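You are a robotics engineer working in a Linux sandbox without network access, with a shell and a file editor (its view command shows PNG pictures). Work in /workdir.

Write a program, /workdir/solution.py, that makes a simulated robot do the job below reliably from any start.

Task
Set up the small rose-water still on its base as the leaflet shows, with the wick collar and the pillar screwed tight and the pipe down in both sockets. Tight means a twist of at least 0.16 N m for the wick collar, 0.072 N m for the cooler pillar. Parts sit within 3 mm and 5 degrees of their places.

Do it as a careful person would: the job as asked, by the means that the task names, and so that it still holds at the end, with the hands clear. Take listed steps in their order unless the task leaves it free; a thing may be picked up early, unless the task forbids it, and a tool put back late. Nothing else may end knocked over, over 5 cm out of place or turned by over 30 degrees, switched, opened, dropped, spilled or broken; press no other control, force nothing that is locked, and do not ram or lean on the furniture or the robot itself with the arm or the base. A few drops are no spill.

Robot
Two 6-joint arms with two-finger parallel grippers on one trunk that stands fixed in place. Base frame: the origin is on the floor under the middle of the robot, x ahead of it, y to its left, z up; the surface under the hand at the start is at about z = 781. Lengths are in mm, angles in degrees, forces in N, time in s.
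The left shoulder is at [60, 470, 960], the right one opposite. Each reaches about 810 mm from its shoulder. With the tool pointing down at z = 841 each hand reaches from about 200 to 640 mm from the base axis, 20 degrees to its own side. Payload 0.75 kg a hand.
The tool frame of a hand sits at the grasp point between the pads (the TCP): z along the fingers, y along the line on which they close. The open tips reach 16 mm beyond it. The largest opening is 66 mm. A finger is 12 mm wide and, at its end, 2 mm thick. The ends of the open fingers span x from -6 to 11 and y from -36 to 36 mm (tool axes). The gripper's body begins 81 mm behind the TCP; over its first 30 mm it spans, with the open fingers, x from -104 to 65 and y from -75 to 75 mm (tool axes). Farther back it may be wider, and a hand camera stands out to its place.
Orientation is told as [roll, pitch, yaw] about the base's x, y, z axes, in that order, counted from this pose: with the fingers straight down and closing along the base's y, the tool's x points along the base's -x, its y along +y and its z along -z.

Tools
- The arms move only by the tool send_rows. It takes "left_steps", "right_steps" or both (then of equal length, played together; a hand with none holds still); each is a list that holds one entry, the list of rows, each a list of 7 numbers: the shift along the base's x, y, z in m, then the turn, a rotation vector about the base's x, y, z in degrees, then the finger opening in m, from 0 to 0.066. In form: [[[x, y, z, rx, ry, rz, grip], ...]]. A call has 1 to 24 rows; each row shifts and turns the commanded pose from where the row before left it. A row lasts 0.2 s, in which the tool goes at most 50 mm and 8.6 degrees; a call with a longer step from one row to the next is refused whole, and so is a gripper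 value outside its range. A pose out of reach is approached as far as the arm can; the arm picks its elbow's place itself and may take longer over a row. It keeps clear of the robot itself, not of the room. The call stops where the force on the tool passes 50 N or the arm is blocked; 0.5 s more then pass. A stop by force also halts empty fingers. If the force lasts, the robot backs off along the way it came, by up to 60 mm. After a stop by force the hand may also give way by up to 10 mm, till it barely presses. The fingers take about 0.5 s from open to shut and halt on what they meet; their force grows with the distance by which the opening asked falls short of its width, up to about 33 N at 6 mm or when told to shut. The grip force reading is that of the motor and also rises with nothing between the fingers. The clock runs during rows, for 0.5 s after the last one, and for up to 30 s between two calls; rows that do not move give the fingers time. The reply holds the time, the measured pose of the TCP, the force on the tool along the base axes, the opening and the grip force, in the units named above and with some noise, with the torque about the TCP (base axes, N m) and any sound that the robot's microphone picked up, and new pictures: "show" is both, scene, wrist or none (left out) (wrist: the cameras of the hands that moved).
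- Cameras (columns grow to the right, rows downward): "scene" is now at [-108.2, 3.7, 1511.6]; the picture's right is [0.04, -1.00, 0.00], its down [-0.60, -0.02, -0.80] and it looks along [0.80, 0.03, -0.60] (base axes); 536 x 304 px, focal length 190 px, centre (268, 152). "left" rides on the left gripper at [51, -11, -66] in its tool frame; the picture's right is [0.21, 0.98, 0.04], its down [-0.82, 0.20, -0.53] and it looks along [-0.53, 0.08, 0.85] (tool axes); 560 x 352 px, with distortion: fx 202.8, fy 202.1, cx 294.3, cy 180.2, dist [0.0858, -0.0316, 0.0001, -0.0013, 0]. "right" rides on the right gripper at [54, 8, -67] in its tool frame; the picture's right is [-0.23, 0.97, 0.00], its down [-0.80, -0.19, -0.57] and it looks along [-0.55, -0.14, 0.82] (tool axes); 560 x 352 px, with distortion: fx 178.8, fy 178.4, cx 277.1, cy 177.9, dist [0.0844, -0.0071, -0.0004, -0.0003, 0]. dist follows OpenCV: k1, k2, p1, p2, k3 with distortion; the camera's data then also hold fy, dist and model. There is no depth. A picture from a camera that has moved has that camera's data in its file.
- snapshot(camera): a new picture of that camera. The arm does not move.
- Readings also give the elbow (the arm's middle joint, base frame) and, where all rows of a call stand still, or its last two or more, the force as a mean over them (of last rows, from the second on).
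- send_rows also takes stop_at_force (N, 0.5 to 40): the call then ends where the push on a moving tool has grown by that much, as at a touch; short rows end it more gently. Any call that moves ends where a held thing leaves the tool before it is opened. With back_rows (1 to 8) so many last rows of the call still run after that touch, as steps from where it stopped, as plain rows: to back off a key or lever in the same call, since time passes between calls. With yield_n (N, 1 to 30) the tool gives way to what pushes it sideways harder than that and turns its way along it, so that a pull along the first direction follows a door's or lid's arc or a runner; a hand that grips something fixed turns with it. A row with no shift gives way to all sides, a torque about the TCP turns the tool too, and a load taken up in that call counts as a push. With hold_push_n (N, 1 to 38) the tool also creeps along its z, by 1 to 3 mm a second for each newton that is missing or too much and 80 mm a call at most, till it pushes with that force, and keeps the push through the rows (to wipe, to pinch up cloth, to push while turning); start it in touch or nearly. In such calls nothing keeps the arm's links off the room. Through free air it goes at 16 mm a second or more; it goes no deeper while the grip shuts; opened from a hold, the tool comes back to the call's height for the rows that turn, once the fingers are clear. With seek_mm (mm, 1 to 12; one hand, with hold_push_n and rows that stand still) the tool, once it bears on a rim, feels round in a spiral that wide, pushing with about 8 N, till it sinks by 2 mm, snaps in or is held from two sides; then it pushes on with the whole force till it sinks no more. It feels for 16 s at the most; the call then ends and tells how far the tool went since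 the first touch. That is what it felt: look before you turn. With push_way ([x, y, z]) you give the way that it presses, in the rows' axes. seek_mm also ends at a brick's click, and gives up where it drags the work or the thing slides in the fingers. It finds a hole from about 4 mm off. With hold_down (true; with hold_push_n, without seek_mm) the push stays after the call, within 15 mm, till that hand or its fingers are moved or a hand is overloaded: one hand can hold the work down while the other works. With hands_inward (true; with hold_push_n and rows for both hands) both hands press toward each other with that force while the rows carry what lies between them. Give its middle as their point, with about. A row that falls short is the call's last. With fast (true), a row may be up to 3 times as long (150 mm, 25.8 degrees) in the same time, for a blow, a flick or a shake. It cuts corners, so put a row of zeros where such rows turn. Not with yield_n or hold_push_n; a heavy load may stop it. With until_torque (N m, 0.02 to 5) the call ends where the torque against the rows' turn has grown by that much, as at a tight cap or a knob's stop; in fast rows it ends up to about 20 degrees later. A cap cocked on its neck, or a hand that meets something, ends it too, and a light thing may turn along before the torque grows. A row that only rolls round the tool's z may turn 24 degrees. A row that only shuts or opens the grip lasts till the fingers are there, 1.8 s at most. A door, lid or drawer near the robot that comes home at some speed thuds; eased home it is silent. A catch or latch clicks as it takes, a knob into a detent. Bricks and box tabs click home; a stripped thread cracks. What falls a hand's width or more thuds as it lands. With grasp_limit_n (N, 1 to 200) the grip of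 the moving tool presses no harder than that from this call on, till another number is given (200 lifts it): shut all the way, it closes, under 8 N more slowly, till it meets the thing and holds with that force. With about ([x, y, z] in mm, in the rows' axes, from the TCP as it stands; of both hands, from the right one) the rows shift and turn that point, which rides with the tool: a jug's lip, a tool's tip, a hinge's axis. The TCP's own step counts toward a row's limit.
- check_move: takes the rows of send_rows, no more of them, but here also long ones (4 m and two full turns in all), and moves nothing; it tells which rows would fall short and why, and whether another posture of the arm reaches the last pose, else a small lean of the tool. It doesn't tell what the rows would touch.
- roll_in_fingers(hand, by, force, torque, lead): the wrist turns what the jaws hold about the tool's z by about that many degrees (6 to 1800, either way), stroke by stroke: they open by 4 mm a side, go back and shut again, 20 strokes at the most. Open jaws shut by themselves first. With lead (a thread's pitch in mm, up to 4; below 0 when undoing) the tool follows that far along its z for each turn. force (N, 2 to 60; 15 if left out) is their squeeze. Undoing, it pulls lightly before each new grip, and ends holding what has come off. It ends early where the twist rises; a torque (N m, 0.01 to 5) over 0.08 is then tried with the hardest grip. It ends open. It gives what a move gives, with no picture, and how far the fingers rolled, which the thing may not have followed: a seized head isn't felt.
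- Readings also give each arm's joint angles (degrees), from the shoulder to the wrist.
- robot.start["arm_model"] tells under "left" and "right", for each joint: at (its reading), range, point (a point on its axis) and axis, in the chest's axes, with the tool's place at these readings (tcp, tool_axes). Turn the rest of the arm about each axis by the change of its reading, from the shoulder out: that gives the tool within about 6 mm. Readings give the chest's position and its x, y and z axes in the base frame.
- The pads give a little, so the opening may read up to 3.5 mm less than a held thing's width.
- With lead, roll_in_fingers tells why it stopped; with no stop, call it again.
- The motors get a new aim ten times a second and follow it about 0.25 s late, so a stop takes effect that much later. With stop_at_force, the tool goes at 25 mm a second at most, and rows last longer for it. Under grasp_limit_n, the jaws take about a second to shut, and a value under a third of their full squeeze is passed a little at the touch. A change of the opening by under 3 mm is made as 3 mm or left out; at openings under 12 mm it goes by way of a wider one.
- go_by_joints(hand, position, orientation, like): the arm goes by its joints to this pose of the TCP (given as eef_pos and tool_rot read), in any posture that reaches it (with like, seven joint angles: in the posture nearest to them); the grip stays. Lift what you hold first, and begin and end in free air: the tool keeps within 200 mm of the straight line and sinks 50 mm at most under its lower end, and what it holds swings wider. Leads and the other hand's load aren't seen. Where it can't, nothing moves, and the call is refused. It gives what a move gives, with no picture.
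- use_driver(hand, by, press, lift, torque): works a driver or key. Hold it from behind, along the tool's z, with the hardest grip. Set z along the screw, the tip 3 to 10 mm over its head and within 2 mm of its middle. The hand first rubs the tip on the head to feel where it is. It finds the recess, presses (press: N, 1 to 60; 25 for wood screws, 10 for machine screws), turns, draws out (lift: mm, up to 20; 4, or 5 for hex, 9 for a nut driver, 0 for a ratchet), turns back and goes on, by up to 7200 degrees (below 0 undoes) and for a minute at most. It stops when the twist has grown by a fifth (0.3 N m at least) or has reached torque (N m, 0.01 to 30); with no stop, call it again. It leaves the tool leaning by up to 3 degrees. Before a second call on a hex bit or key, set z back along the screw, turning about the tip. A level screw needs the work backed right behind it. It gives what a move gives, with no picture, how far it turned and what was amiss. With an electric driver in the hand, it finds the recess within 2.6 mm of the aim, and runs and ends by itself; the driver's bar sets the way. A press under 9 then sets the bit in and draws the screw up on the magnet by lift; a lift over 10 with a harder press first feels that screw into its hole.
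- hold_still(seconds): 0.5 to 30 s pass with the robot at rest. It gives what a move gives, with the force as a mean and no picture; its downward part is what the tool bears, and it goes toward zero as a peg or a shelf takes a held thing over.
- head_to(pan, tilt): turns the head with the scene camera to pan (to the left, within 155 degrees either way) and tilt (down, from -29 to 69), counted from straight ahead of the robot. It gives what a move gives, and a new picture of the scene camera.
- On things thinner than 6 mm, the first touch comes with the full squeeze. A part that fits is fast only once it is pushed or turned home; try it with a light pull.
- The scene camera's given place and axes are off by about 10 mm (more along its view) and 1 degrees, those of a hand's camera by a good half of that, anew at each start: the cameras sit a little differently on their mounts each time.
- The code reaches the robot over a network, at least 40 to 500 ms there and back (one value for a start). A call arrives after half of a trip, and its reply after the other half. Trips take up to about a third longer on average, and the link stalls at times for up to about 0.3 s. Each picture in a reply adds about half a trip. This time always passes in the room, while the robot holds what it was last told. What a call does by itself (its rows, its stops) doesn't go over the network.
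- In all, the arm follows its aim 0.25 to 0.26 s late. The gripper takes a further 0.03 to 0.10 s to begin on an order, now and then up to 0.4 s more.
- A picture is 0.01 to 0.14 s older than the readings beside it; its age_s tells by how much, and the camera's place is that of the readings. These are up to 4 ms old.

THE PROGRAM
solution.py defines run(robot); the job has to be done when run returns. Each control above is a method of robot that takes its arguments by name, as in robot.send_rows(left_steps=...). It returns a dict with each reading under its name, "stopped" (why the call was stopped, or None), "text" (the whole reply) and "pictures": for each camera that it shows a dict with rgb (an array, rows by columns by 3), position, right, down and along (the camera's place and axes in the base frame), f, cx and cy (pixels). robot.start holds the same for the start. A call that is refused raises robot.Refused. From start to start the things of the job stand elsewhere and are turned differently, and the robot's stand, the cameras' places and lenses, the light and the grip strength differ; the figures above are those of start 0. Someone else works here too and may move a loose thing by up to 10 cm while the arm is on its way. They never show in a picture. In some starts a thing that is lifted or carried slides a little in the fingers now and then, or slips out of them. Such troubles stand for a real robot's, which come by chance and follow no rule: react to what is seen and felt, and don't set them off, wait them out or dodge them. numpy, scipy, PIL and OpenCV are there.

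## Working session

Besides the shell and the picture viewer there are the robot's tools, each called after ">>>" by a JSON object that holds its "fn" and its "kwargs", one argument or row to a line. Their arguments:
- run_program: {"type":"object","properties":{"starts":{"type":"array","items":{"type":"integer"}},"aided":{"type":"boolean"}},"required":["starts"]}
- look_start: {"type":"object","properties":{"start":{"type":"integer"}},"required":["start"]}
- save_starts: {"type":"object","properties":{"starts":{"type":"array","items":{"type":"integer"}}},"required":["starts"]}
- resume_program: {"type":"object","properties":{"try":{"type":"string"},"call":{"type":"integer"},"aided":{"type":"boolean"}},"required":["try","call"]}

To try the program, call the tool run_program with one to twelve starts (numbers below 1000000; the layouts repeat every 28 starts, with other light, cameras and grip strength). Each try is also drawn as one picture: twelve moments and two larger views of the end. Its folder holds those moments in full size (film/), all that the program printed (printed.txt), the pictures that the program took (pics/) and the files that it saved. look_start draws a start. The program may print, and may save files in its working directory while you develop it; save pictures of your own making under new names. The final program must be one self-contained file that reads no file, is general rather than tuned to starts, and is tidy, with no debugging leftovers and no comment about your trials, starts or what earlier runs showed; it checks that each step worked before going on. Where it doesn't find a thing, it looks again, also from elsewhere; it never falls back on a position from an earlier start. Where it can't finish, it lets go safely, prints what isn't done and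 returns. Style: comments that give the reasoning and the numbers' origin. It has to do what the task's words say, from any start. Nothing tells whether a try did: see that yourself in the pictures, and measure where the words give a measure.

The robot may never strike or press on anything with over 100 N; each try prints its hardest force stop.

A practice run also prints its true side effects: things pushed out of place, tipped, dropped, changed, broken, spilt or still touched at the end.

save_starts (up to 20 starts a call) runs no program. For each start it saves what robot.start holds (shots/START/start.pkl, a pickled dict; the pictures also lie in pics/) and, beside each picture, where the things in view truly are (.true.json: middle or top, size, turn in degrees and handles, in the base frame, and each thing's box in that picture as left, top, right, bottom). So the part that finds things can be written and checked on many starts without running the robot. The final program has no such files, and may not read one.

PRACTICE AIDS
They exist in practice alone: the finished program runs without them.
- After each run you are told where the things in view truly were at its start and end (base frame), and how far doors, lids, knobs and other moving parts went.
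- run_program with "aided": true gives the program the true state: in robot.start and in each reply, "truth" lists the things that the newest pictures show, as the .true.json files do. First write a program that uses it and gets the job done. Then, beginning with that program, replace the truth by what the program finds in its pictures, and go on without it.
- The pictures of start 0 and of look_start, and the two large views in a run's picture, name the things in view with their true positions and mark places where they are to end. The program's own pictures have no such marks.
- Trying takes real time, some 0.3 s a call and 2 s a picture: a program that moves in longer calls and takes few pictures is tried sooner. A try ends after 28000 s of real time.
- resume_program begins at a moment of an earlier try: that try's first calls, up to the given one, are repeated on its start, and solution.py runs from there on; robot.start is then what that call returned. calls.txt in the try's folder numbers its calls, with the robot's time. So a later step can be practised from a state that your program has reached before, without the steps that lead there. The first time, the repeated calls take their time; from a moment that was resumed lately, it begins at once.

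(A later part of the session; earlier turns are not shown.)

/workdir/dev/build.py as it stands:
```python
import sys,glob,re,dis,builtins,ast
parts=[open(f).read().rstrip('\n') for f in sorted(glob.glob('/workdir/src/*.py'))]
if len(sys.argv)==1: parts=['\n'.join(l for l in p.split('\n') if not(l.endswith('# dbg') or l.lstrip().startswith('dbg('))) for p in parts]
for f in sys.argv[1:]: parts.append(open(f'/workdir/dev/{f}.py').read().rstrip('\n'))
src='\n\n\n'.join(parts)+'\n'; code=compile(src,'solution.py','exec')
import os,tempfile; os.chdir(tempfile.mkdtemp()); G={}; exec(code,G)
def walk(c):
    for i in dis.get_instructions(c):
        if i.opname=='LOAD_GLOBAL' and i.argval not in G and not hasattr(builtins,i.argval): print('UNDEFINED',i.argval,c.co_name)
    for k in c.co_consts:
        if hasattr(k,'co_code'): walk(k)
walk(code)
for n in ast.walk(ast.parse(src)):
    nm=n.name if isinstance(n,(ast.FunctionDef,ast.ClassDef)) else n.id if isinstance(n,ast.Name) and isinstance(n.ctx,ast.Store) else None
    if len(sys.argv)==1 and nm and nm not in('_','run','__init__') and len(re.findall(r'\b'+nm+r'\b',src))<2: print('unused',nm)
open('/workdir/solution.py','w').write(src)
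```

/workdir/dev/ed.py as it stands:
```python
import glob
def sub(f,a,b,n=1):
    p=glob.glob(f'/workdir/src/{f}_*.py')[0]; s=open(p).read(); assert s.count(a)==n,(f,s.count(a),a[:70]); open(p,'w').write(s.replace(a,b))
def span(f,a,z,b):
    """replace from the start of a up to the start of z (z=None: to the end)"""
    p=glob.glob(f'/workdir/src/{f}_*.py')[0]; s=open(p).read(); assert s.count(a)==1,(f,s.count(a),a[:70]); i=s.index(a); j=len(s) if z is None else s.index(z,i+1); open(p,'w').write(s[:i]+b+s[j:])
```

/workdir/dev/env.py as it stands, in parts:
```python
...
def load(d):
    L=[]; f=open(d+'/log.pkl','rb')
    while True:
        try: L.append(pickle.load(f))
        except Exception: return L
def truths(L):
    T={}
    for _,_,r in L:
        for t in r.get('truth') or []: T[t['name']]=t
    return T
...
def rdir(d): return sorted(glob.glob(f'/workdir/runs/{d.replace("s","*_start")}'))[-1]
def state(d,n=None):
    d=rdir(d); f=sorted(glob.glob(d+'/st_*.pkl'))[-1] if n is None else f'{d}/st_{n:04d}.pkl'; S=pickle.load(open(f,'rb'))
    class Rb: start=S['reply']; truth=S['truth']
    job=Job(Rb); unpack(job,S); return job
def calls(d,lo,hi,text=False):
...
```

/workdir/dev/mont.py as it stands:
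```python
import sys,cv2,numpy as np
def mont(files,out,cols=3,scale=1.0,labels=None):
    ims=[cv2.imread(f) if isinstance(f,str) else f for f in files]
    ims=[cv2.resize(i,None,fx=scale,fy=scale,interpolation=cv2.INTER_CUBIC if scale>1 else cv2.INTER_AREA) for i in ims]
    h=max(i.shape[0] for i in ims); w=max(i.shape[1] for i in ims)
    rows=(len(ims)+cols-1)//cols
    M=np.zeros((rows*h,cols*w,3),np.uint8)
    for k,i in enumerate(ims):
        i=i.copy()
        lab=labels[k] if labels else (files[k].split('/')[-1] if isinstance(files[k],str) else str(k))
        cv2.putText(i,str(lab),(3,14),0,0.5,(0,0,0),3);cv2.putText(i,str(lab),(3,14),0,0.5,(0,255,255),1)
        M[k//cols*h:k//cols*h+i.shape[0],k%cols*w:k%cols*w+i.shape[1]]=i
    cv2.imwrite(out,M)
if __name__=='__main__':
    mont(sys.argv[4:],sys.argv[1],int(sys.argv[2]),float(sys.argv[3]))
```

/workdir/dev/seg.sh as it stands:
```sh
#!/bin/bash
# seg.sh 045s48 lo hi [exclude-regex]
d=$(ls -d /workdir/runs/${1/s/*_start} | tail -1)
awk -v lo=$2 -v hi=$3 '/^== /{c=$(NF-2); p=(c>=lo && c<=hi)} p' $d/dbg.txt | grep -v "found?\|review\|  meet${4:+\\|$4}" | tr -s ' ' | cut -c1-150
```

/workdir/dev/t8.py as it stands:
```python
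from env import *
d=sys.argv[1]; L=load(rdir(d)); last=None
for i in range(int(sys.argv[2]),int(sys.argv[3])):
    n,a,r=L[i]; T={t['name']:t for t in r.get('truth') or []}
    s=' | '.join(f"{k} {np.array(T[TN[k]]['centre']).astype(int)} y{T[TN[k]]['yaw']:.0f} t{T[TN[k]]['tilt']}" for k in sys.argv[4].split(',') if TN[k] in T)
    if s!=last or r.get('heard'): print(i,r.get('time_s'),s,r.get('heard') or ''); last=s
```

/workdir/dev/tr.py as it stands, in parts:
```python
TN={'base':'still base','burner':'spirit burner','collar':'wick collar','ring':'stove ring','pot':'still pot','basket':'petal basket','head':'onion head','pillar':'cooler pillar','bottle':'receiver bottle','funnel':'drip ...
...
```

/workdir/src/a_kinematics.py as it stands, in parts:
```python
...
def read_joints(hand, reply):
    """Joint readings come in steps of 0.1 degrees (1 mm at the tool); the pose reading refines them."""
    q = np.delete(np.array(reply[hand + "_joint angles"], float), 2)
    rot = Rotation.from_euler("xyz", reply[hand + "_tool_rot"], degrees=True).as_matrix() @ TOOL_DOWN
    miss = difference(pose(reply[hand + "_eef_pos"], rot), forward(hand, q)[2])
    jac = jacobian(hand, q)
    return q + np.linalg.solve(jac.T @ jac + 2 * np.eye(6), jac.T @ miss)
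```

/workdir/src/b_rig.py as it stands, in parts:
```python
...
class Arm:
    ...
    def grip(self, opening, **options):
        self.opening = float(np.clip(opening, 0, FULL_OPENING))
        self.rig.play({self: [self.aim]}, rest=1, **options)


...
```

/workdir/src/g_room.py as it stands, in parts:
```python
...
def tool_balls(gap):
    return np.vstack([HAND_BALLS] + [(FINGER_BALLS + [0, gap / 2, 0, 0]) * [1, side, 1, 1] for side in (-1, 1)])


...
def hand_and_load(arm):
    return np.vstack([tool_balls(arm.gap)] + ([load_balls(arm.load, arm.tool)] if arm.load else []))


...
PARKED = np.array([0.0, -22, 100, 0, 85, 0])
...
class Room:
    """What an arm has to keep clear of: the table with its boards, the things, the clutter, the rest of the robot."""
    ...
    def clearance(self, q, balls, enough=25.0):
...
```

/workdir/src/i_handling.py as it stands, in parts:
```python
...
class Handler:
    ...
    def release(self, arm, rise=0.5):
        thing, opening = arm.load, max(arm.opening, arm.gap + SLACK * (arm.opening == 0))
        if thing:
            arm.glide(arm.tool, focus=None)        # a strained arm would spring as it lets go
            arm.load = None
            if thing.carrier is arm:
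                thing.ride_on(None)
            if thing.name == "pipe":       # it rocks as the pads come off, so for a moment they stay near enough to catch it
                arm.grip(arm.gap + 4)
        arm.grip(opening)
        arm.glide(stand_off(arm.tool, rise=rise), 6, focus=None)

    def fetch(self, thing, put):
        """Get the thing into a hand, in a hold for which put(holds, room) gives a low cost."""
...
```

```bash
cd /workdir; dev/seg.sh 050s128 46 285 | grep -v "pivot\|TRUE\|stroke\|grip" | cut -c1-150 | head -80
```

```text
== seat collar call 46 t 117.3
burner 37.7 [('left', 51, 25), ('right', 51, 110)]
 check base 0.73 2888 [ 1.1 0.3 -0.1 -0. 0.1 0.7]
 check burner 0.56 635 [-0.3 0.2 0.5 -0. -0. 0. ]
 check burner 0.54 619 [-0. -0.1 -0. -0. -0. 0. ]
 approach [ 0.2 -0.1 0.1 0.3 0.3 -0.2] [-10.0, 8.0, 2.7]
 inhand burner 0.55 518 [-1.5 0.1 1. 0.7 1.6 -0.9]
 inhand burner 0.45 520 [ 0.6 -0.1 0.3 -0. 0.6 0. ]
 check burner 0.49 309 [-0.4 -0.1 -0.8 -0.2 -0.5 0.3]
 check burner 0.59 318 [ 0.1 -0.5 0.1 0.2 -1.5 0.9]
 approach [ 0.6 -0.2 0.4 -0.1 -0. -0.2] [-16.2, -11.8, 0.9]
 inhand burner 0.7 329 [-0.5 -0.2 0.2 0.1 -0.7 -0.3]
collar 2.4 [('left', 29, 0)]
 check collar 0.42 321 [-0.4 -0.5 -0.5 -0. 0. 0. ]
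 check collar 0.42 372 [-0.1 0.1 0.2 -0. 0. -0. ]
 approach [-0.3 0.4 0.9 -0.1 0.1 0. ] [3.4, -0.6, 3.2]
 inhand collar 0.56 310 [ 0. 0.3 -0.6 -0.1 0.9 -0.1]
 inhand burner 0.62 293 [ 0.1 -0.2 -1.1 0. -2.1 -0. ]
 vantage [18. 7. 10.] 0.6 1.0
 inhand collar 0.47 311 [ 0.3 0.1 0.2 0.1 0.2 -0.1]
 check burner 0.55 709 [0. 1.3 1. 1.4 0.2 0.2]
 inhand collar 0.52 313 [-0.3 -0. 0.1 0.1 -0.7 -0. ]
 check burner 0.47 429 [ 0.5 0.3 -0.2 0.9 -0.9 0.6]
 above 8 [1.8 6.1] 0.4 [-6.0, 4.8, -0.1]
 above 5 [1. 5.4] 0.2 [-5.0, 5.2, 0.0]
 above 3.5 [0.5 2.5] 0.2 [-7.9, 6.3, -1.9]
 down [0.7 2.2] [-9.4, 9.0, -3.2]
 down [0.7 0.5] [-9.8, 8.9, -3.6]
 down [ 0.7 -0.1] [0.1, 1.5, 2.6]
 down [ 0.6 -0.9] [-2.4, 3.3, 2.9]
 down [ 0.3 -1. ] [-6.8, 8.6, 0.1]
 down [ 0.4 -1. ] [-2.3, 3.4, 4.4]
 down [ 0.6 -1.1] [1.0, 2.2, 6.2]
 down [ 0.5 -1.2] [0.3, 2.9, 5.8]
 down [ 0.5 -0.8] [2.1, 2.2, 8.4]
 down [ 0.1 -0.9] [0.8, 2.5, 7.3]
 check burner 0.57 379 [ 1.3 -0.2 -0.4 -1.3 -0.2 -0.2]
 check burner 0.53 317 [ 0.6 0.4 0.4 1.5 1.3 -0.2]
 verify collar 0.31 594 [0.4 3.5 0.2]
 check burner 0.64 320 [-2. -0.1 1.3 0.6 0.2 0.1]
 verify collar 0.37 842 [0.3 3.5 0.2]
== tighten collar call 117 t 237.3
 check burner 0.49 738 [-0.7 0.6 -0.3 0.5 0.2 0. ]
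 check burner 0.56 760 [ 0. 0. -0.1 0. 0.3 -0.1]
 approach [ 0.3 -0.5 -0.8 0.2 0.1 -0.1] [0.1, 0.1, 1.4]
 check burner 0.65 440 [ 2.3 -1. 1.6 -7.3 -8.2 1.2]
 check burner 0.39 376 [-0.4 0.3 -1.4 2.3 2.3 -0.5]
 verify collar 0.53 607 [ 1.7 -1.1 9. ]
 check burner 0.55 364 [-0.6 0.3 0.1 2. 3.3 -1.1]
 verify collar 0.31 896 [ 0.3 -1. 0.8]
 check burner 0.52 276 [-1.6 -0. -0.2 2. 0.7 0.2]
 verify collar 0.37 1139 [ 0.3 -1.2 0.9]
 gone? base 0.28 3075
== seat burner call 254 t 445.1
burner 35.1 [('right', 49, 110), ('left', 51, 25)]
FAIL burner stopped in row 4 (right hand): the force on the tool passed its limit at 50 N (the readings are from after the stop); the commanded pose i
== recover burner call 257 t 455.6
 inhand burner 0.43 533 [-0.8 0. -1.1 -0.4 -1.3 1.2]
FAIL burner stopped in row 5 (right hand): the force on the tool passed its limit at 50 N (the readings are from after the stop); the commanded pose i
== recover burner call 259 t 457.8
 inhand burner 0.57 532 [ 0.5 -0.1 -1.3 0.2 -0.5 -0.3]
== seat burner call 285 t 500.3
burner 36.8 [('right', 49, 112), ('left', 51, 20)]
 inhand burner 0.5 490 [-0.5 -0.1 -0.3 -0.2 0.5 0.6]
 check base 0.82 1257 [ 0.1 -0.6 -0. -0.1 -0.1 -0.1]
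 check base 0.78 1418 [ 0.1 0.3 0.4 0. -0.1 -0. ]
 check base 0.83 300 [-0.1 0.1 -0.4 0. 0. 0.2]
 sight burner 0.48 2170 [-0.1 1.7 -0.4 1. -0.1 0.5]
 check burner 0.53 750 [-0.5 1.8 0.2 -0.4 0.8 -0.4]
 check burner 0.51 776 [ 0.1 -0. 0.3 -0.3 0.2 -0.2]
 approach [ 0.3 -0.4 0.6 1.1 0.2 -0.4] [-8.2, 7.0, -0.5]
 inhand burner 0.45 661 [-0.1 -0. -0.2 0. -0.2 -0. ]
 vantage [-11. 44. 24.] 0.7 1.0
 inhand burner 0.43 664 [ 0.3 0.4 0.6 0.2 0.8 -0.1]
 check base 0.78 1395 [ 0.2 1.5 -1. -0.1 0. 0.1]
 inhand burner 0.47 672 [ 0.4 0.1 1.3 0.1 1.1 -0.1]
 check base 0.69 1157 [-0.3 0.2 0.6 0. 0.1 0. ]
 above 8 [2.2 2.9] 2.3 [10.3, -8.4, -0.2]
 above 5 [1.6 1.7] 1.9 [12.7, -8.9, 0.6]
 above 3.5 [0.3 1.8] 1.7 [7.3, -5.6, -0.5]
```

```bash
cd /workdir && cat src/g_room.py; cd dev; python3 -c "
from env import *
calls('050s128',244,262)" | cut -c1-200
```

```text
# ======================================================================================
# Room for the arms
# ======================================================================================

def ball_row(first, last, count):
    return np.linspace(first, last, count)


# The hand as balls (x, y, z, radius) in its tool frame: the fingers' rail, the small camera, the large
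# one with its mount, and the wrist motor; then one finger by its edges and its core, with y counted from its pad.
HAND_BALLS = np.vstack([ball_row((x, -62, -90, 20), (x, 62, -90, 20), 6) for x in (-20, 10)]
                       + [ball_row((52, 0, -80, 21), (35, 0, -105, 25), 2),
                          ball_row((-90, 0, -119, 37), (-50, 0, -125, 30), 2),
                          ball_row((0, 0, -125, 42), (0, 0, -200, 45), 3)])
FINGER_BALLS = np.vstack([ball_row((2.5 + 2.5 * side, 1, 15, 1), (2 + 24 * side, y, -56, 5), 11)
                          for side in (-1, 1) for y in (10, 27)] + [ball_row((2.5, 6, -5, 3), (2, 18.5, -56, 10), 8)])
JOINT_LIMITS = np.array([[-70, -60, 21, -162, 15, -162], [110, 66.5, 165, 162, 120, 162]])    # plans leave room to correct


def within_limits(q):
    return ((q > JOINT_LIMITS[0]) & (q < JOINT_LIMITS[1])).all(-1)


def tool_balls(gap):
    return np.vstack([HAND_BALLS] + [(FINGER_BALLS + [0, gap / 2, 0, 0]) * [1, side, 1, 1] for side in (-1, 1)])


def arm_balls(arm, q, balls):
    """Centres and radii of the forearm's balls and of these balls that ride on the tool."""
    elbow, wrist, _ = forward(arm.hand, q + arm.errors[:6])
    forearm = np.stack(np.linspace(elbow, wrist, 7), -2)
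    return (np.concatenate([forearm, transform(true_tool(arm.hand, arm.errors, q), balls[:, :3])], -2),
            np.r_[np.full(7, 42.0), balls[:, 3]])


def ball_gap(first, second):
    """The least distance between two sets of balls; either may come in batches."""
    a, b = first[0].astype(np.float32), second[0].astype(np.float32)
    gaps = -2 * a @ np.swapaxes(b, -1, -2)
    gaps += (a * a).sum(-1)[..., None] + 1
    gaps += (b * b).sum(-1)[..., None, :]
    return (np.sqrt(gaps, out=gaps) - (first[1][:, None] + second[1]).astype(np.float32)).min((-1, -2))


def load_balls(thing, tool):
    points = transform(inverse(tool), thing.at(thing.shape.skin))
    points = points[np.unique(np.rint(points / 14), axis=0, return_index=True)[1]]
    return np.c_[points, np.full(len(points), 3.0)]


def hand_and_load(arm):
    return np.vstack([tool_balls(arm.gap)] + ([load_balls(arm.load, arm.tool)] if arm.load else []))


def inward(arm, tool):
    return unit((shoulder(arm.hand) - tool[:3, 3]) * [1, 1, 0])


def outside(hull, points):
    return (points[..., :2] @ hull.equations[:, :2].T + hull.equations[:, 2]).max(-1)


PARKED = np.array([0.0, -22, 100, 0, 85, 0])
CLUTTER_SIZE = 22.0       # how far a foreign thing is taken to reach beyond the landmarks on it
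# The robot's trunk, as far as check_move bars it: a beam across, and a column under each shoulder.
TRUNK = [Slab(pose(860 * UP), [190, 600]), *(Slab(pose(shoulder(hand) - 20 * UP), [95, 95]) for hand in HANDS)]


class Room:
    """What an arm has to keep clear of: the table with its boards, the things, the clutter, the rest of the robot."""

    def __init__(self, scene, arm, taken=None, other_at=None):
        self.arm, self.load, self.table, self.slabs = arm, taken or arm.load, scene.table, scene.slabs() + TRUNK
        self.leeway = scene.leeway
        self.carried = [thing for thing in scene.others(None) if thing.goes_with(arm)]
        skins = [thing.at(thing.shape.skin) for thing in scene.others(None)
                 if thing not in self.carried and not thing.goes_with(taken)]
        centres, radii = arm_balls(arm.other, arm.other.q if other_at is None else other_at, tool_balls(arm.other.gap))
        self.other = centres[radii > 10], radii[radii > 10]
        self.trees = [(cKDTree(np.vstack(skins), balanced_tree=False, compact_nodes=False), 0.0),
                      (cKDTree(scene.clutter), CLUTTER_SIZE), (cKDTree(centres[radii <= 10]), 3.0)]
        self.fence = ConvexHull(np.vstack([scene.corners(), scene.corners() * [0, 1]]))       # round the kit and the robot

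    def distance(self, points, enough):
        gaps = [tree.query(points, distance_upper_bound=enough + size)[0] - size for tree, size in self.trees]
        return np.min([points[..., 2] - self.table, *gaps, *(slab.distance(points) for slab in self.slabs)], 0) + self.leeway

    def clearance(self, q, balls, enough=25.0):
        centres, radii = arm_balls(self.arm, q, balls)
        gaps = [(self.distance(centres[..., group, :], radii[group].max() + enough) - radii[group]).min(-1)
                for group in (radii <= 10, radii > 10)]
        # Beside and behind the kit stand baskets and bowls, some 80 mm high, that are too plain to give landmarks.
        # The hand's body keeps away from there, but as that is a guess, it never quite bars a pose.
        body = centres[..., radii > 10, :]
        guess = (np.maximum(65 - outside(self.fence, body), body[..., 2] - self.table - 80) - radii[radii > 10]).min(-1)
        gaps += [np.maximum(guess, 3 + guess / 50), ball_gap((centres, radii), self.other)]
        return np.minimum(np.min(gaps, 0), enough)

    def route(self, goal):
        """Stations of a free way to a posture: straight if possible, else drawn back or lifted at either end.
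        With them comes the share of the wanted margin that the way keeps."""
        arm = self.arm
        balls = np.vstack([tool_balls(max(arm.gap, arm.opening))] + [load_balls(thing, arm.tool) for thing in self.carried])
        ends = np.array([arm.wanted, goal])
        tools = true_tool(arm.hand, arm.errors, ends)
        # The margin is small at the ends, so that a hand can leave a tight spot. It grows to 25 mm on the way,
        # where the arm is fast and strays most.
        least = np.clip(self.clearance(ends, balls) - 1, [-np.inf, 0], 4)

        def retreats(q, tool):
            ways = np.array([UP, inward(arm, tool), -tool[:3, 2]])
            shifts = [(50, 0, 0), (10, 0, 70), (40, 60, 0), (110, 20, 0), (40, 0, 130), (80, 140, 0), (170, 70, 0),
                      (250, 100, 0)] @ ways
            return [q, *filter(within_limits, arm.joints_for(moved(tool, shifts))), np.r_[q[0], PARKED[1:]]]

        def spare(a, b):
            way = np.linspace(a, b, int(np.abs((b - a) * [1, 1, 1, .4, .4, .3]).max() / 0.4) + 2)
            away = [norm(difference(true_tool(arm.hand, arm.errors, way), tool) * [1, 1, 1, 2, 2, 2]) for tool in tools]
            margin = np.minimum((least[:, None] + 0.2 * np.array(away)).min(0), 25)
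            some = (margin < 18) | (np.arange(len(way)) % 4 == 0)
            gaps = self.clearance(way[some], balls) - margin[some]
            return 1 + (gaps / (1.5 + 0.8 * np.maximum(margin[some], 0))).min(initial=0)

        outs, ins = ([(q, spare(end, q)) for q in retreats(end, tool)] for end, tool in zip(ends, tools))
        ways = sorted(((np.array([arm.wanted, a, b, goal]), min(x, y)) for a, x in outs for b, y in ins),
                      key=lambda way: np.abs(np.diff(way[0], axis=0)).max(1).sum())
        best, most = None, 0.0
        for way, room in ways:
            if room > most + 0.04 and (room := min(room, spare(way[1], way[2]))) > most + 0.04:
                best, most = way[1:], room
        if most < 0.8: dbg("   route", round(most, 2), least.round(1))  # dbg
        if best is None:
            raise NoPlan(f"the {arm.hand} arm has no free way")
        return best, most
244 l 2 [0. 0. 0.] [0. 0. 0.] 43 gap 43.0 418.3 [ 469.   85. 1005.] [39. 23. 74. 14. 56. -3.] F [-5.  4. -3.] 
245 l 9 [-17.  24.  69.] [-2. -1.  2.] 43 gap 43.0 420.7 [ 455.  106. 1054.] [38. 17. 74. 14. 62. -4.] F [ 5. -5. -2.] 
246 snapshot 
247 l 16 [-20. -28. -16.] [ 15. -18.  63.] 43 gap 43.0 425.4 [ 434.   77. 1036.] [ 60.  33.  55. -39.  87.  84.] F [ 10. -17.   3.] 
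248 snapshot 
249 l 24 [-14.  89. 112.] [-73.  26. -93.] 43 gap 43.0 431.6 [ 428.  167. 1156.] [ 18.  16.  71.  63.  91. -65.] F [13. -5.  3.] 
250 l 10 [  75.  -28. -146.] [-13.  -9.  -1.] 43 gap 43.0 434.3 [ 494.  143. 1025.] [  16.   34.   75.   76.   83. -101.] F [2. 0. 4.] 
251 snapshot 
252 l 24 [ -8.  -6. 106.] [36. 97. 34.] 43 gap 43.0 440.6 [ 486.  139. 1128.] [18. 31. 55. 66. 90. 32.] F [-14.   6.  -4.] 
253 l 19 [ 35. -52. -81.] [37. 91. 52.] 43 gap 43.0 445.1 [ 523.   85. 1046.] [ 24.  48.  34.  56.  89. 148.] F [-10.   4.  -1.] 
254 snapshot 
255 l 24 [-164.  381.   84.] [ 65. -90. -82.] 43 gap 43.0 452.5 [ 360.  462. 1132.] [  1. -21.  99.   1.  85.   3.] F [ 8. -0.  6.] 
256 l 2 [-5.  5. -1.] [ 2. -0. -2.] 43 gap 43.0 453.5 [ 356.  467. 1131.] [  0. -22. 100.   0.  85.   1.] F [ 8. -0.  5.] 
257 r 8 [ -11. -113.   79.] [ -4. -11.  11.] 0 gap 49.3 455.6 [471.  38. 935.] [34. 62. 44. 84. 75. 73.] F [-17. -13.  -1.] stopped in row 4 (right hand): the force on the tool passed its limit at 50 
258 snapshot 
259 r 14 [ 125. -218.  112.] [  2.  -3. -23.] 0 gap 49.3 457.8 [484.  30. 942.] [33. 62. 42. 82. 75. 79.] F [-16. -11.  -2.] stopped in row 5 (right hand): the force on the tool passed its limit at 50
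260 snapshot 
261 r 13 [ 115. -211.  112.] [  2.  -3. -22.] 0 gap 49.3 461.6 [ 604. -177. 1034.] [10. 45. 56. 82. 77. 80.] F [24.  4. -4.] 
262 go_by_joints 
```

```bash
cd /workdir/dev && python3 t8.py 050s128 1 290 pillar,pipe,drum | cut -c1-170 | awk 'NR<4 || NR>200' | head -5;  python3 - <<'E'
from env import *
L=load(rdir('050s128')); A=truths(L[:14]); B=truths(L[262:286])
for k in A:
    if k in B and 'centre' in A[k]:
        d=np.array(B[k]['centre'])-A[k]['centre']
        print(k,np.array(A[k]['centre']),d if abs(d).max()>.5 else '')
job=state('050s128',254); arm=job.rig.arms['right']
print(arm.q, arm.tool)
st={}
for i in range(250,262):
    st={**st,**L[i][2]}
    if i in(254,257,259):
        q=read_joints('right',st); print(i,q,Room(job.scene,arm,None,PARKED).clearance(q,hand_and_load(arm),80),st['right_elbow'],st['right_contact_force'],st['right_ft_torque'])
print(L[257][2]['text']); print(np.array(L[257][1]['right_steps'][0])*[1e3,1e3,1e3,1,1,1,1])
E
```

```text
1 2.7 pillar [417 436 873] y172 t0 | pipe [393 329 828] y119 t3 | drum [521 349 841] y122 t0 
still base [547.  23. 804.] 
spirit burner [ 687. -174.  826.] [-81.   2. 207.]
stove ring [ 685. -337.  843.] 
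still pot [ 530. -377.  851.] 
petal basket [ 598. -202.  838.] 
onion head [ 514. -237.  849.] 
receiver bottle [525. 495. 847.] 
drip funnel [ 411. -262.  807.] 
cooler drum [521. 349. 841.] 
swan neck pipe [393. 329. 828.] 
wick collar [587. 439. 822.] [  19. -600.  231.]
cooler pillar [417. 436. 873.] 
still cooler board [491. 399. 812.] 
still pot board [ 593. -290.  798.] 
small green t-shirt [318. 735. 822.] 
leaflet [ 900. -188.  920.] 
saffron mortar [549. 697. 821.] 
[36.12 62.07 40.43 87.2  70.77 74.62] [[ -0.1    0.95  -0.29 478.16]
 [  0.07   0.3    0.95  62.83]
 [  0.99   0.08  -0.1  963.27]
 [  0.     0.     0.     1.  ]]
254 [36.12 62.07 40.43 87.2  70.77 74.62] 41.89127550778315 [296.9, -297.1, 1048.0] [-9.2, -7.4, -2.2] [-0.08, -0.08, -0.12]
257 [33.85 61.88 43.92 84.28 75.45 73.2 ] 22.90718635004584 [303.1, -306.9, 1048.9] [-17.0, -12.6, -1.0] [-0.13, -0.03, 0.26]
259 [32.71 61.89 41.72 82.48 75.35 79.33] 32.88131470141359 [305.9, -312.0, 1048.9] [-15.7, -11.2, -2.2] [0.06, 0.06, 0.09]
time_s: 455.6
left_eef_pos: [356.6, 467.2, 1131.2]
left_tool_rot: [-0.3, -17.1, 0.3]
left_contact_force: [1.3, 0.3, 3.2]
left_ft_torque: [0.05, 0.28, -0.01]
left_finger_gap: 43.0
left_grip_force: 0.1
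left_joint angles: [0.4, -21.7, 0.0, 99.9, 0.1, 84.8, 0.6]
left_elbow: [4.1, 469.9, 1260.9]
right_eef_pos: [471.3, 37.7, 935.0]
right_tool_rot: [16.3, 80.3, -52.2]
right_contact_force: [-17.0, -12.6, -1.0]
right_ft_torque: [-0.13, -0.03, 0.26]
right_finger_gap: 49.3
right_grip_force: 32.3
right_joint angles: [33.9, 61.9, 0.0, 43.9, 84.3, 75.4, 73.2]
right_elbow: [303.1, -306.9, 1048.9]
right joints allow a turn about the tool's z of: [100.0, -240.0]
chest position: [-0.1, -0.2, 959.8]
chest axes: [[1.0, 0.0, 0.0], [0.0, 1.0, 0.0], [0.0, 0.0, 1.0]]
head pan, tilt: [0.0, 47.9]
stops so far: 1, the hardest at 50 N
stopped in row 4 (right hand): the force on the tool passed its limit at 50 N (the readings are from after the stop); the commanded pose is now the measured one
[[  1.31  -9.59  27.55   0.82  -2.32   0.34   0.  ]
 [ -0.38 -14.24   8.6   -0.5   -1.53   1.53   0.  ]
 [ -1.44 -21.78  12.08  -0.84  -2.15   2.26   0.  ]
 [ -2.46 -22.17  11.16  -0.94  -1.96   2.22   0.  ]
 [ -3.44 -22.43  10.35  -1.03  -1.77   2.18   0.  ]
 [ -2.81 -15.05   6.49  -0.73  -1.08   1.43   0.  ]
 [ -1.56  -7.54   3.13  -0.38  -0.51   0.71   0.  ]
 [  0.     0.     0.     0.     0.     0.     0.  ]]
```

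```bash
cd /workdir && grep -n "^==\|SOUND" runs/050_start124/dbg.txt | head -14; cd dev; python3 t8.py 050s124 400 720 head,basket,pot,ring | cut -c1-170 | tail -42
```

```text
37:== seat burner call 14 t 41.5
66:== seat collar call 49 t 118.3
112:== tighten collar call 117 t 238.0
254:== seat burner call 286 t 477.6
283:== seat ring call 326 t 543.9
313:== seat pot call 364 t 611.4
378:== seat basket call 448 t 759.7
416:== seat head call 490 t 820.3
445:== seat pillar call 525 t 877.9
489:== tighten pillar call 581 t 1012.6
622:SOUND 732 thud, thud
624:== recover pillar call 732 t 1225.6
645:== seat pot call 782 t 1313.4
656:== recover pot call 794 t 1361.3
477 801.6 head [662 218 845] y28 t0 | basket [568  36 966] y10 t0 | pot [569  36 910] y-156 t0 | ring [570  35 839] y118 t0 
478 802.9 head [662 218 845] y28 t0 | basket [568  36 960] y10 t0 | pot [569  35 910] y-156 t0 | ring [570  35 839] y118 t0 
479 804.3 head [662 218 845] y28 t0 | basket [568  36 954] y10 t0 | pot [569  35 910] y-156 t0 | ring [570  35 839] y118 t0 
480 805.6 head [662 218 845] y28 t0 | basket [569  35 949] y10 t0 | pot [569  35 910] y-156 t0 | ring [570  35 839] y118 t0 
481 806.7 head [662 218 845] y28 t0 | basket [569  36 945] y10 t0 | pot [569  35 910] y-156 t0 | ring [570  35 839] y118 t0 
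482 807.6 head [662 218 845] y28 t0 | basket [568  36 942] y10 t0 | pot [569  35 910] y-156 t0 | ring [570  35 839] y118 t0 
483 808.6 head [662 218 845] y28 t0 | basket [568  36 941] y10 t0 | pot [569  35 910] y-156 t0 | ring [570  35 839] y118 t0 
484 809.5 head [662 218 845] y28 t0 | basket [569  36 937] y10 t0 | pot [569  35 910] y-156 t0 | ring [570  35 839] y118 t0 
485 810.4 head [662 218 845] y28 t0 | basket [569  35 937] y10 t0 | pot [569  35 910] y-156 t0 | ring [570  35 839] y118 t0 
486 811.7 head [662 218 845] y28 t0 | basket [568  35 937] y10 t0 | pot [569  35 910] y-156 t0 | ring [570  35 839] y118 t0 
500 839.5 head [663 218 845] y28 t0 | basket [568  35 937] y10 t0 | pot [569  35 910] y-156 t0 | ring [570  35 839] y118 t0 
501 842.1 head [664 216 880] y28 t0 | basket [568  35 937] y10 t0 | pot [569  35 910] y-156 t0 | ring [570  35 839] y118 t0 
503 848.3 head [ 569   45 1037] y-33 t2 | basket [568  35 937] y10 t0 | pot [569  35 910] y-156 t0 | ring [570  35 839] y118 t0 
504 849.4 head [ 570   38 1038] y-35 t1 | basket [568  35 937] y10 t0 | pot [569  35 910] y-156 t0 | ring [570  35 839] y118 t0 
506 851.6 head [ 569   36 1029] y-35 t1 | basket [568  35 937] y10 t0 | pot [569  35 910] y-156 t0 | ring [570  35 839] y118 t0 
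507 852.9 head [ 568   35 1008] y-35 t2 | basket [568  35 937] y10 t0 | pot [569  35 910] y-156 t0 | ring [570  35 839] y118 t0 
509 854.5 head [ 568   35 1004] y-35 t2 | basket [568  35 937] y10 t0 | pot [569  35 910] y-156 t0 | ring [570  35 839] y118 t0 
510 855.5 head [ 568   36 1001] y-35 t2 | basket [568  35 937] y10 t0 | pot [569  35 910] y-156 t0 | ring [570  35 839] y118 t0 
511 856.4 head [568  35 999] y-35 t1 | basket [568  35 937] y10 t0 | pot [569  35 910] y-156 t0 | ring [570  35 839] y118 t0 
512 857.5 head [568  36 998] y-35 t1 | basket [568  35 937] y10 t0 | pot [569  35 910] y-156 t0 | ring [570  35 839] y118 t0 
513 858.5 head [568  35 995] y-35 t1 | basket [568  35 937] y10 t0 | pot [569  35 910] y-156 t0 | ring [570  35 839] y118 t0 
514 859.6 head [569  36 993] y-35 t1 | basket [568  35 937] y10 t0 | pot [569  35 910] y-156 t0 | ring [570  35 839] y118 t0 
515 860.5 head [569  35 991] y-35 t1 | basket [568  35 937] y10 t0 | pot [569  35 910] y-156 t0 | ring [570  35 839] y118 t0 
516 861.4 head [569  36 989] y-35 t1 | basket [568  35 937] y10 t0 | pot [569  35 910] y-156 t0 | ring [570  35 839] y118 t0 
517 862.3 head [569  36 988] y-35 t1 | basket [568  35 937] y10 t0 | pot [569  35 910] y-156 t0 | ring [570  35 839] y118 t0 
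518 863.2 head [569  36 987] y-35 t1 | basket [568  35 937] y10 t0 | pot [569  35 910] y-156 t0 | ring [570  35 839] y118 t0 
520 865.5 head [568  36 986] y-36 t0 | basket [568  35 937] y10 t0 | pot [569  35 910] y-156 t0 | ring [570  35 839] y118 t0 
570 996.8 head [568  36 986] y-36 t0 | basket [568  36 937] y10 t0 | pot [569  36 910] y-156 t0 | ring [570  35 839] y119 t0 
574 1000.4 head [568  36 986] y-36 t0 | basket [569  36 937] y10 t0 | pot [569  36 910] y-156 t0 | ring [570  35 839] y119 t0 
601 1040.7 head [568  36 986] y-36 t0 | basket [568  35 937] y10 t0 | pot [569  36 910] y-156 t0 | ring [570  35 839] y119 t0 
612 1055.8 head [568  36 986] y-36 t0 | basket [568  36 937] y10 t0 | pot [569  36 910] y-156 t0 | ring [570  35 839] y119 t0 
614 1058.5 head [568  36 986] y-36 t0 | basket [568  35 937] y10 t0 | pot [569  35 910] y-156 t0 | ring [570  35 839] y119 t0 
633 1084.7 head [568  36 986] y-36 t0 | basket [568  35 937] y10 t0 | pot [569  35 910] y-156 t0 | ring [570  35 839] y118 t0 
642 1097.5 head [568  36 986] y-36 t0 | basket [568  35 937] y10 t0 | pot [569  35 910] y-156 t0 | ring [569  34 839] y118 t0 
650 1109.0 head [568  36 986] y-36 t0 | basket [568  35 937] y10 t0 | pot [569  35 910] y-156 t0 | ring [570  34 839] y118 t0 
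660 1123.7 head [568  36 986] y-36 t0 | basket [568  35 937] y10 t0 | pot [569  35 910] y-156 t0 | ring [569  34 839] y118 t0 
678 1149.8 head [568  36 986] y-36 t0 | basket [568  35 937] y10 t0 | pot [569  35 910] y-156 t0 | ring [570  34 839] y118 t0 
687 1162.8 head [568  36 986] y-36 t0 | basket [568  35 937] y10 t0 | pot [569  35 910] y-156 t0 | ring [569  34 839] y118 t0 
697 1176.2 head [568  36 986] y-36 t0 | basket [569  35 937] y10 t0 | pot [569  35 910] y-156 t0 | ring [570  34 839] y119 t0 
698 1177.5 head [568  36 986] y-36 t0 | basket [569  35 937] y10 t0 | pot [569  35 910] y-156 t0 | ring [570  34 839] y118 t0 
704 1186.5 head [568  36 986] y-36 t0 | basket [569  35 937] y10 t0 | pot [569  35 910] y-156 t0 | ring [570  34 839] y119 t0 
713 1199.0 head [568  36 986] y-36 t0 | basket [569  35 937] y10 t0 | pot [569  35 910] y-156 t0 | ring [570  34 839] y118 t0 
```

```bash
cd /workdir/dev && python3 - <<'E'
from env import *
for d in sorted(glob.glob('/workdir/runs/04[69]_*')+glob.glob('/workdir/runs/050_*'))[::2]:
    f=open(d+'/log.pkl','rb'); L=[pickle.load(f) for _ in range(13)]; T=truths(L)
    b=T['still pot board']['yaw']
    print(d[-3:],round(b),{k:round((T[TN[k]]['yaw']-b+180)%360-180) for k in('head','pot','basket','ring') if TN[k] in T})
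E
```

```text
101 85 {'head': -70, 'pot': -14, 'basket': 18, 'ring': 51}
103 -71 {'head': 79, 'pot': 2, 'basket': 156, 'ring': -18}
105 -179 {'head': 30, 'pot': 146, 'basket': -145, 'ring': -9}
107 -97 {'head': 104, 'pot': 126, 'basket': 107, 'ring': -159}
109 -115 {'head': -32, 'pot': 122, 'basket': -118, 'ring': 113}
111 -82 {'head': 177, 'pot': -22, 'basket': 26, 'ring': -14}
113 -84 {'head': -122, 'pot': 83, 'basket': -176, 'ring': -176}
115 -81 {'head': 32, 'pot': -73, 'basket': 19, 'ring': -20}
117 -91 {'head': 134, 'pot': -2, 'basket': -144, 'ring': -76}
119 -88 {'head': -73, 'pot': -146, 'basket': 27, 'ring': -125}
121 -83 {'head': 136, 'pot': -157, 'basket': -125, 'ring': -60}
123 -81 {'head': -171, 'pot': -147, 'basket': 73, 'ring': -162}
125 -86 {'head': 12, 'pot': 6, 'basket': 57, 'ring': -22}
127 -83 {'head': 130, 'pot': 16, 'basket': -124, 'ring': 48}
130 -66 {'head': 159, 'pot': -93, 'basket': 76, 'ring': -108}
```

```bash
cd /workdir; ls *.png dev/*.png 2>/dev/null | grep -i leaf
```

```text
(no output)
```

```bash
cd /workdir/dev && cat > e131.py <<'E'
from ed import *
sub('i','''            if thing.name == "pipe":       # it rocks as the pads come off, so for a moment they stay near enough to catch it
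                arm.grip(arm.gap + 4)
''','''            if thing.name == "pipe":
                # It rocks as the pads come off, so for a moment they stay near enough to catch it. Then they open
                # wide if there is room, since the lightest brush on their way out would leave it leaning.
                arm.grip(arm.gap + 4)
                opening += 20 * (Room(self.scene, arm, thing).clearance(arm.q, tool_balls(opening + 20)) > 5)
''')
E
python3 e131.py && cd .. && python3 dev/build.py rec && FROM=pipe OMP_NUM_THREADS=1 timeout 560 python3 dev/mock.py 3 17 2>&1 | tail -8 | cut -c1-200
```

```text
## 3
Seated the pipe: 0.1 mm aside, -0.0 mm up, 0.1 degrees off.
The still is set up.
   159 sim s 50 s 367 MB; not home: []
## 17
Seated the pipe: 0.1 mm aside, -0.0 mm up, 0.0 degrees off.
The still is set up.
   154 sim s 48 s 541 MB; not home: []
```

```bash
cd /workdir && python3 dev/build.py && rm -rf old/src16 && cp -r src old/src16 && grep -c "dbg" solution.py; wc -l solution.py; rm -rf runs/03[2-9]_*/log.pkl
```

```text
0
2460 solution.py
```

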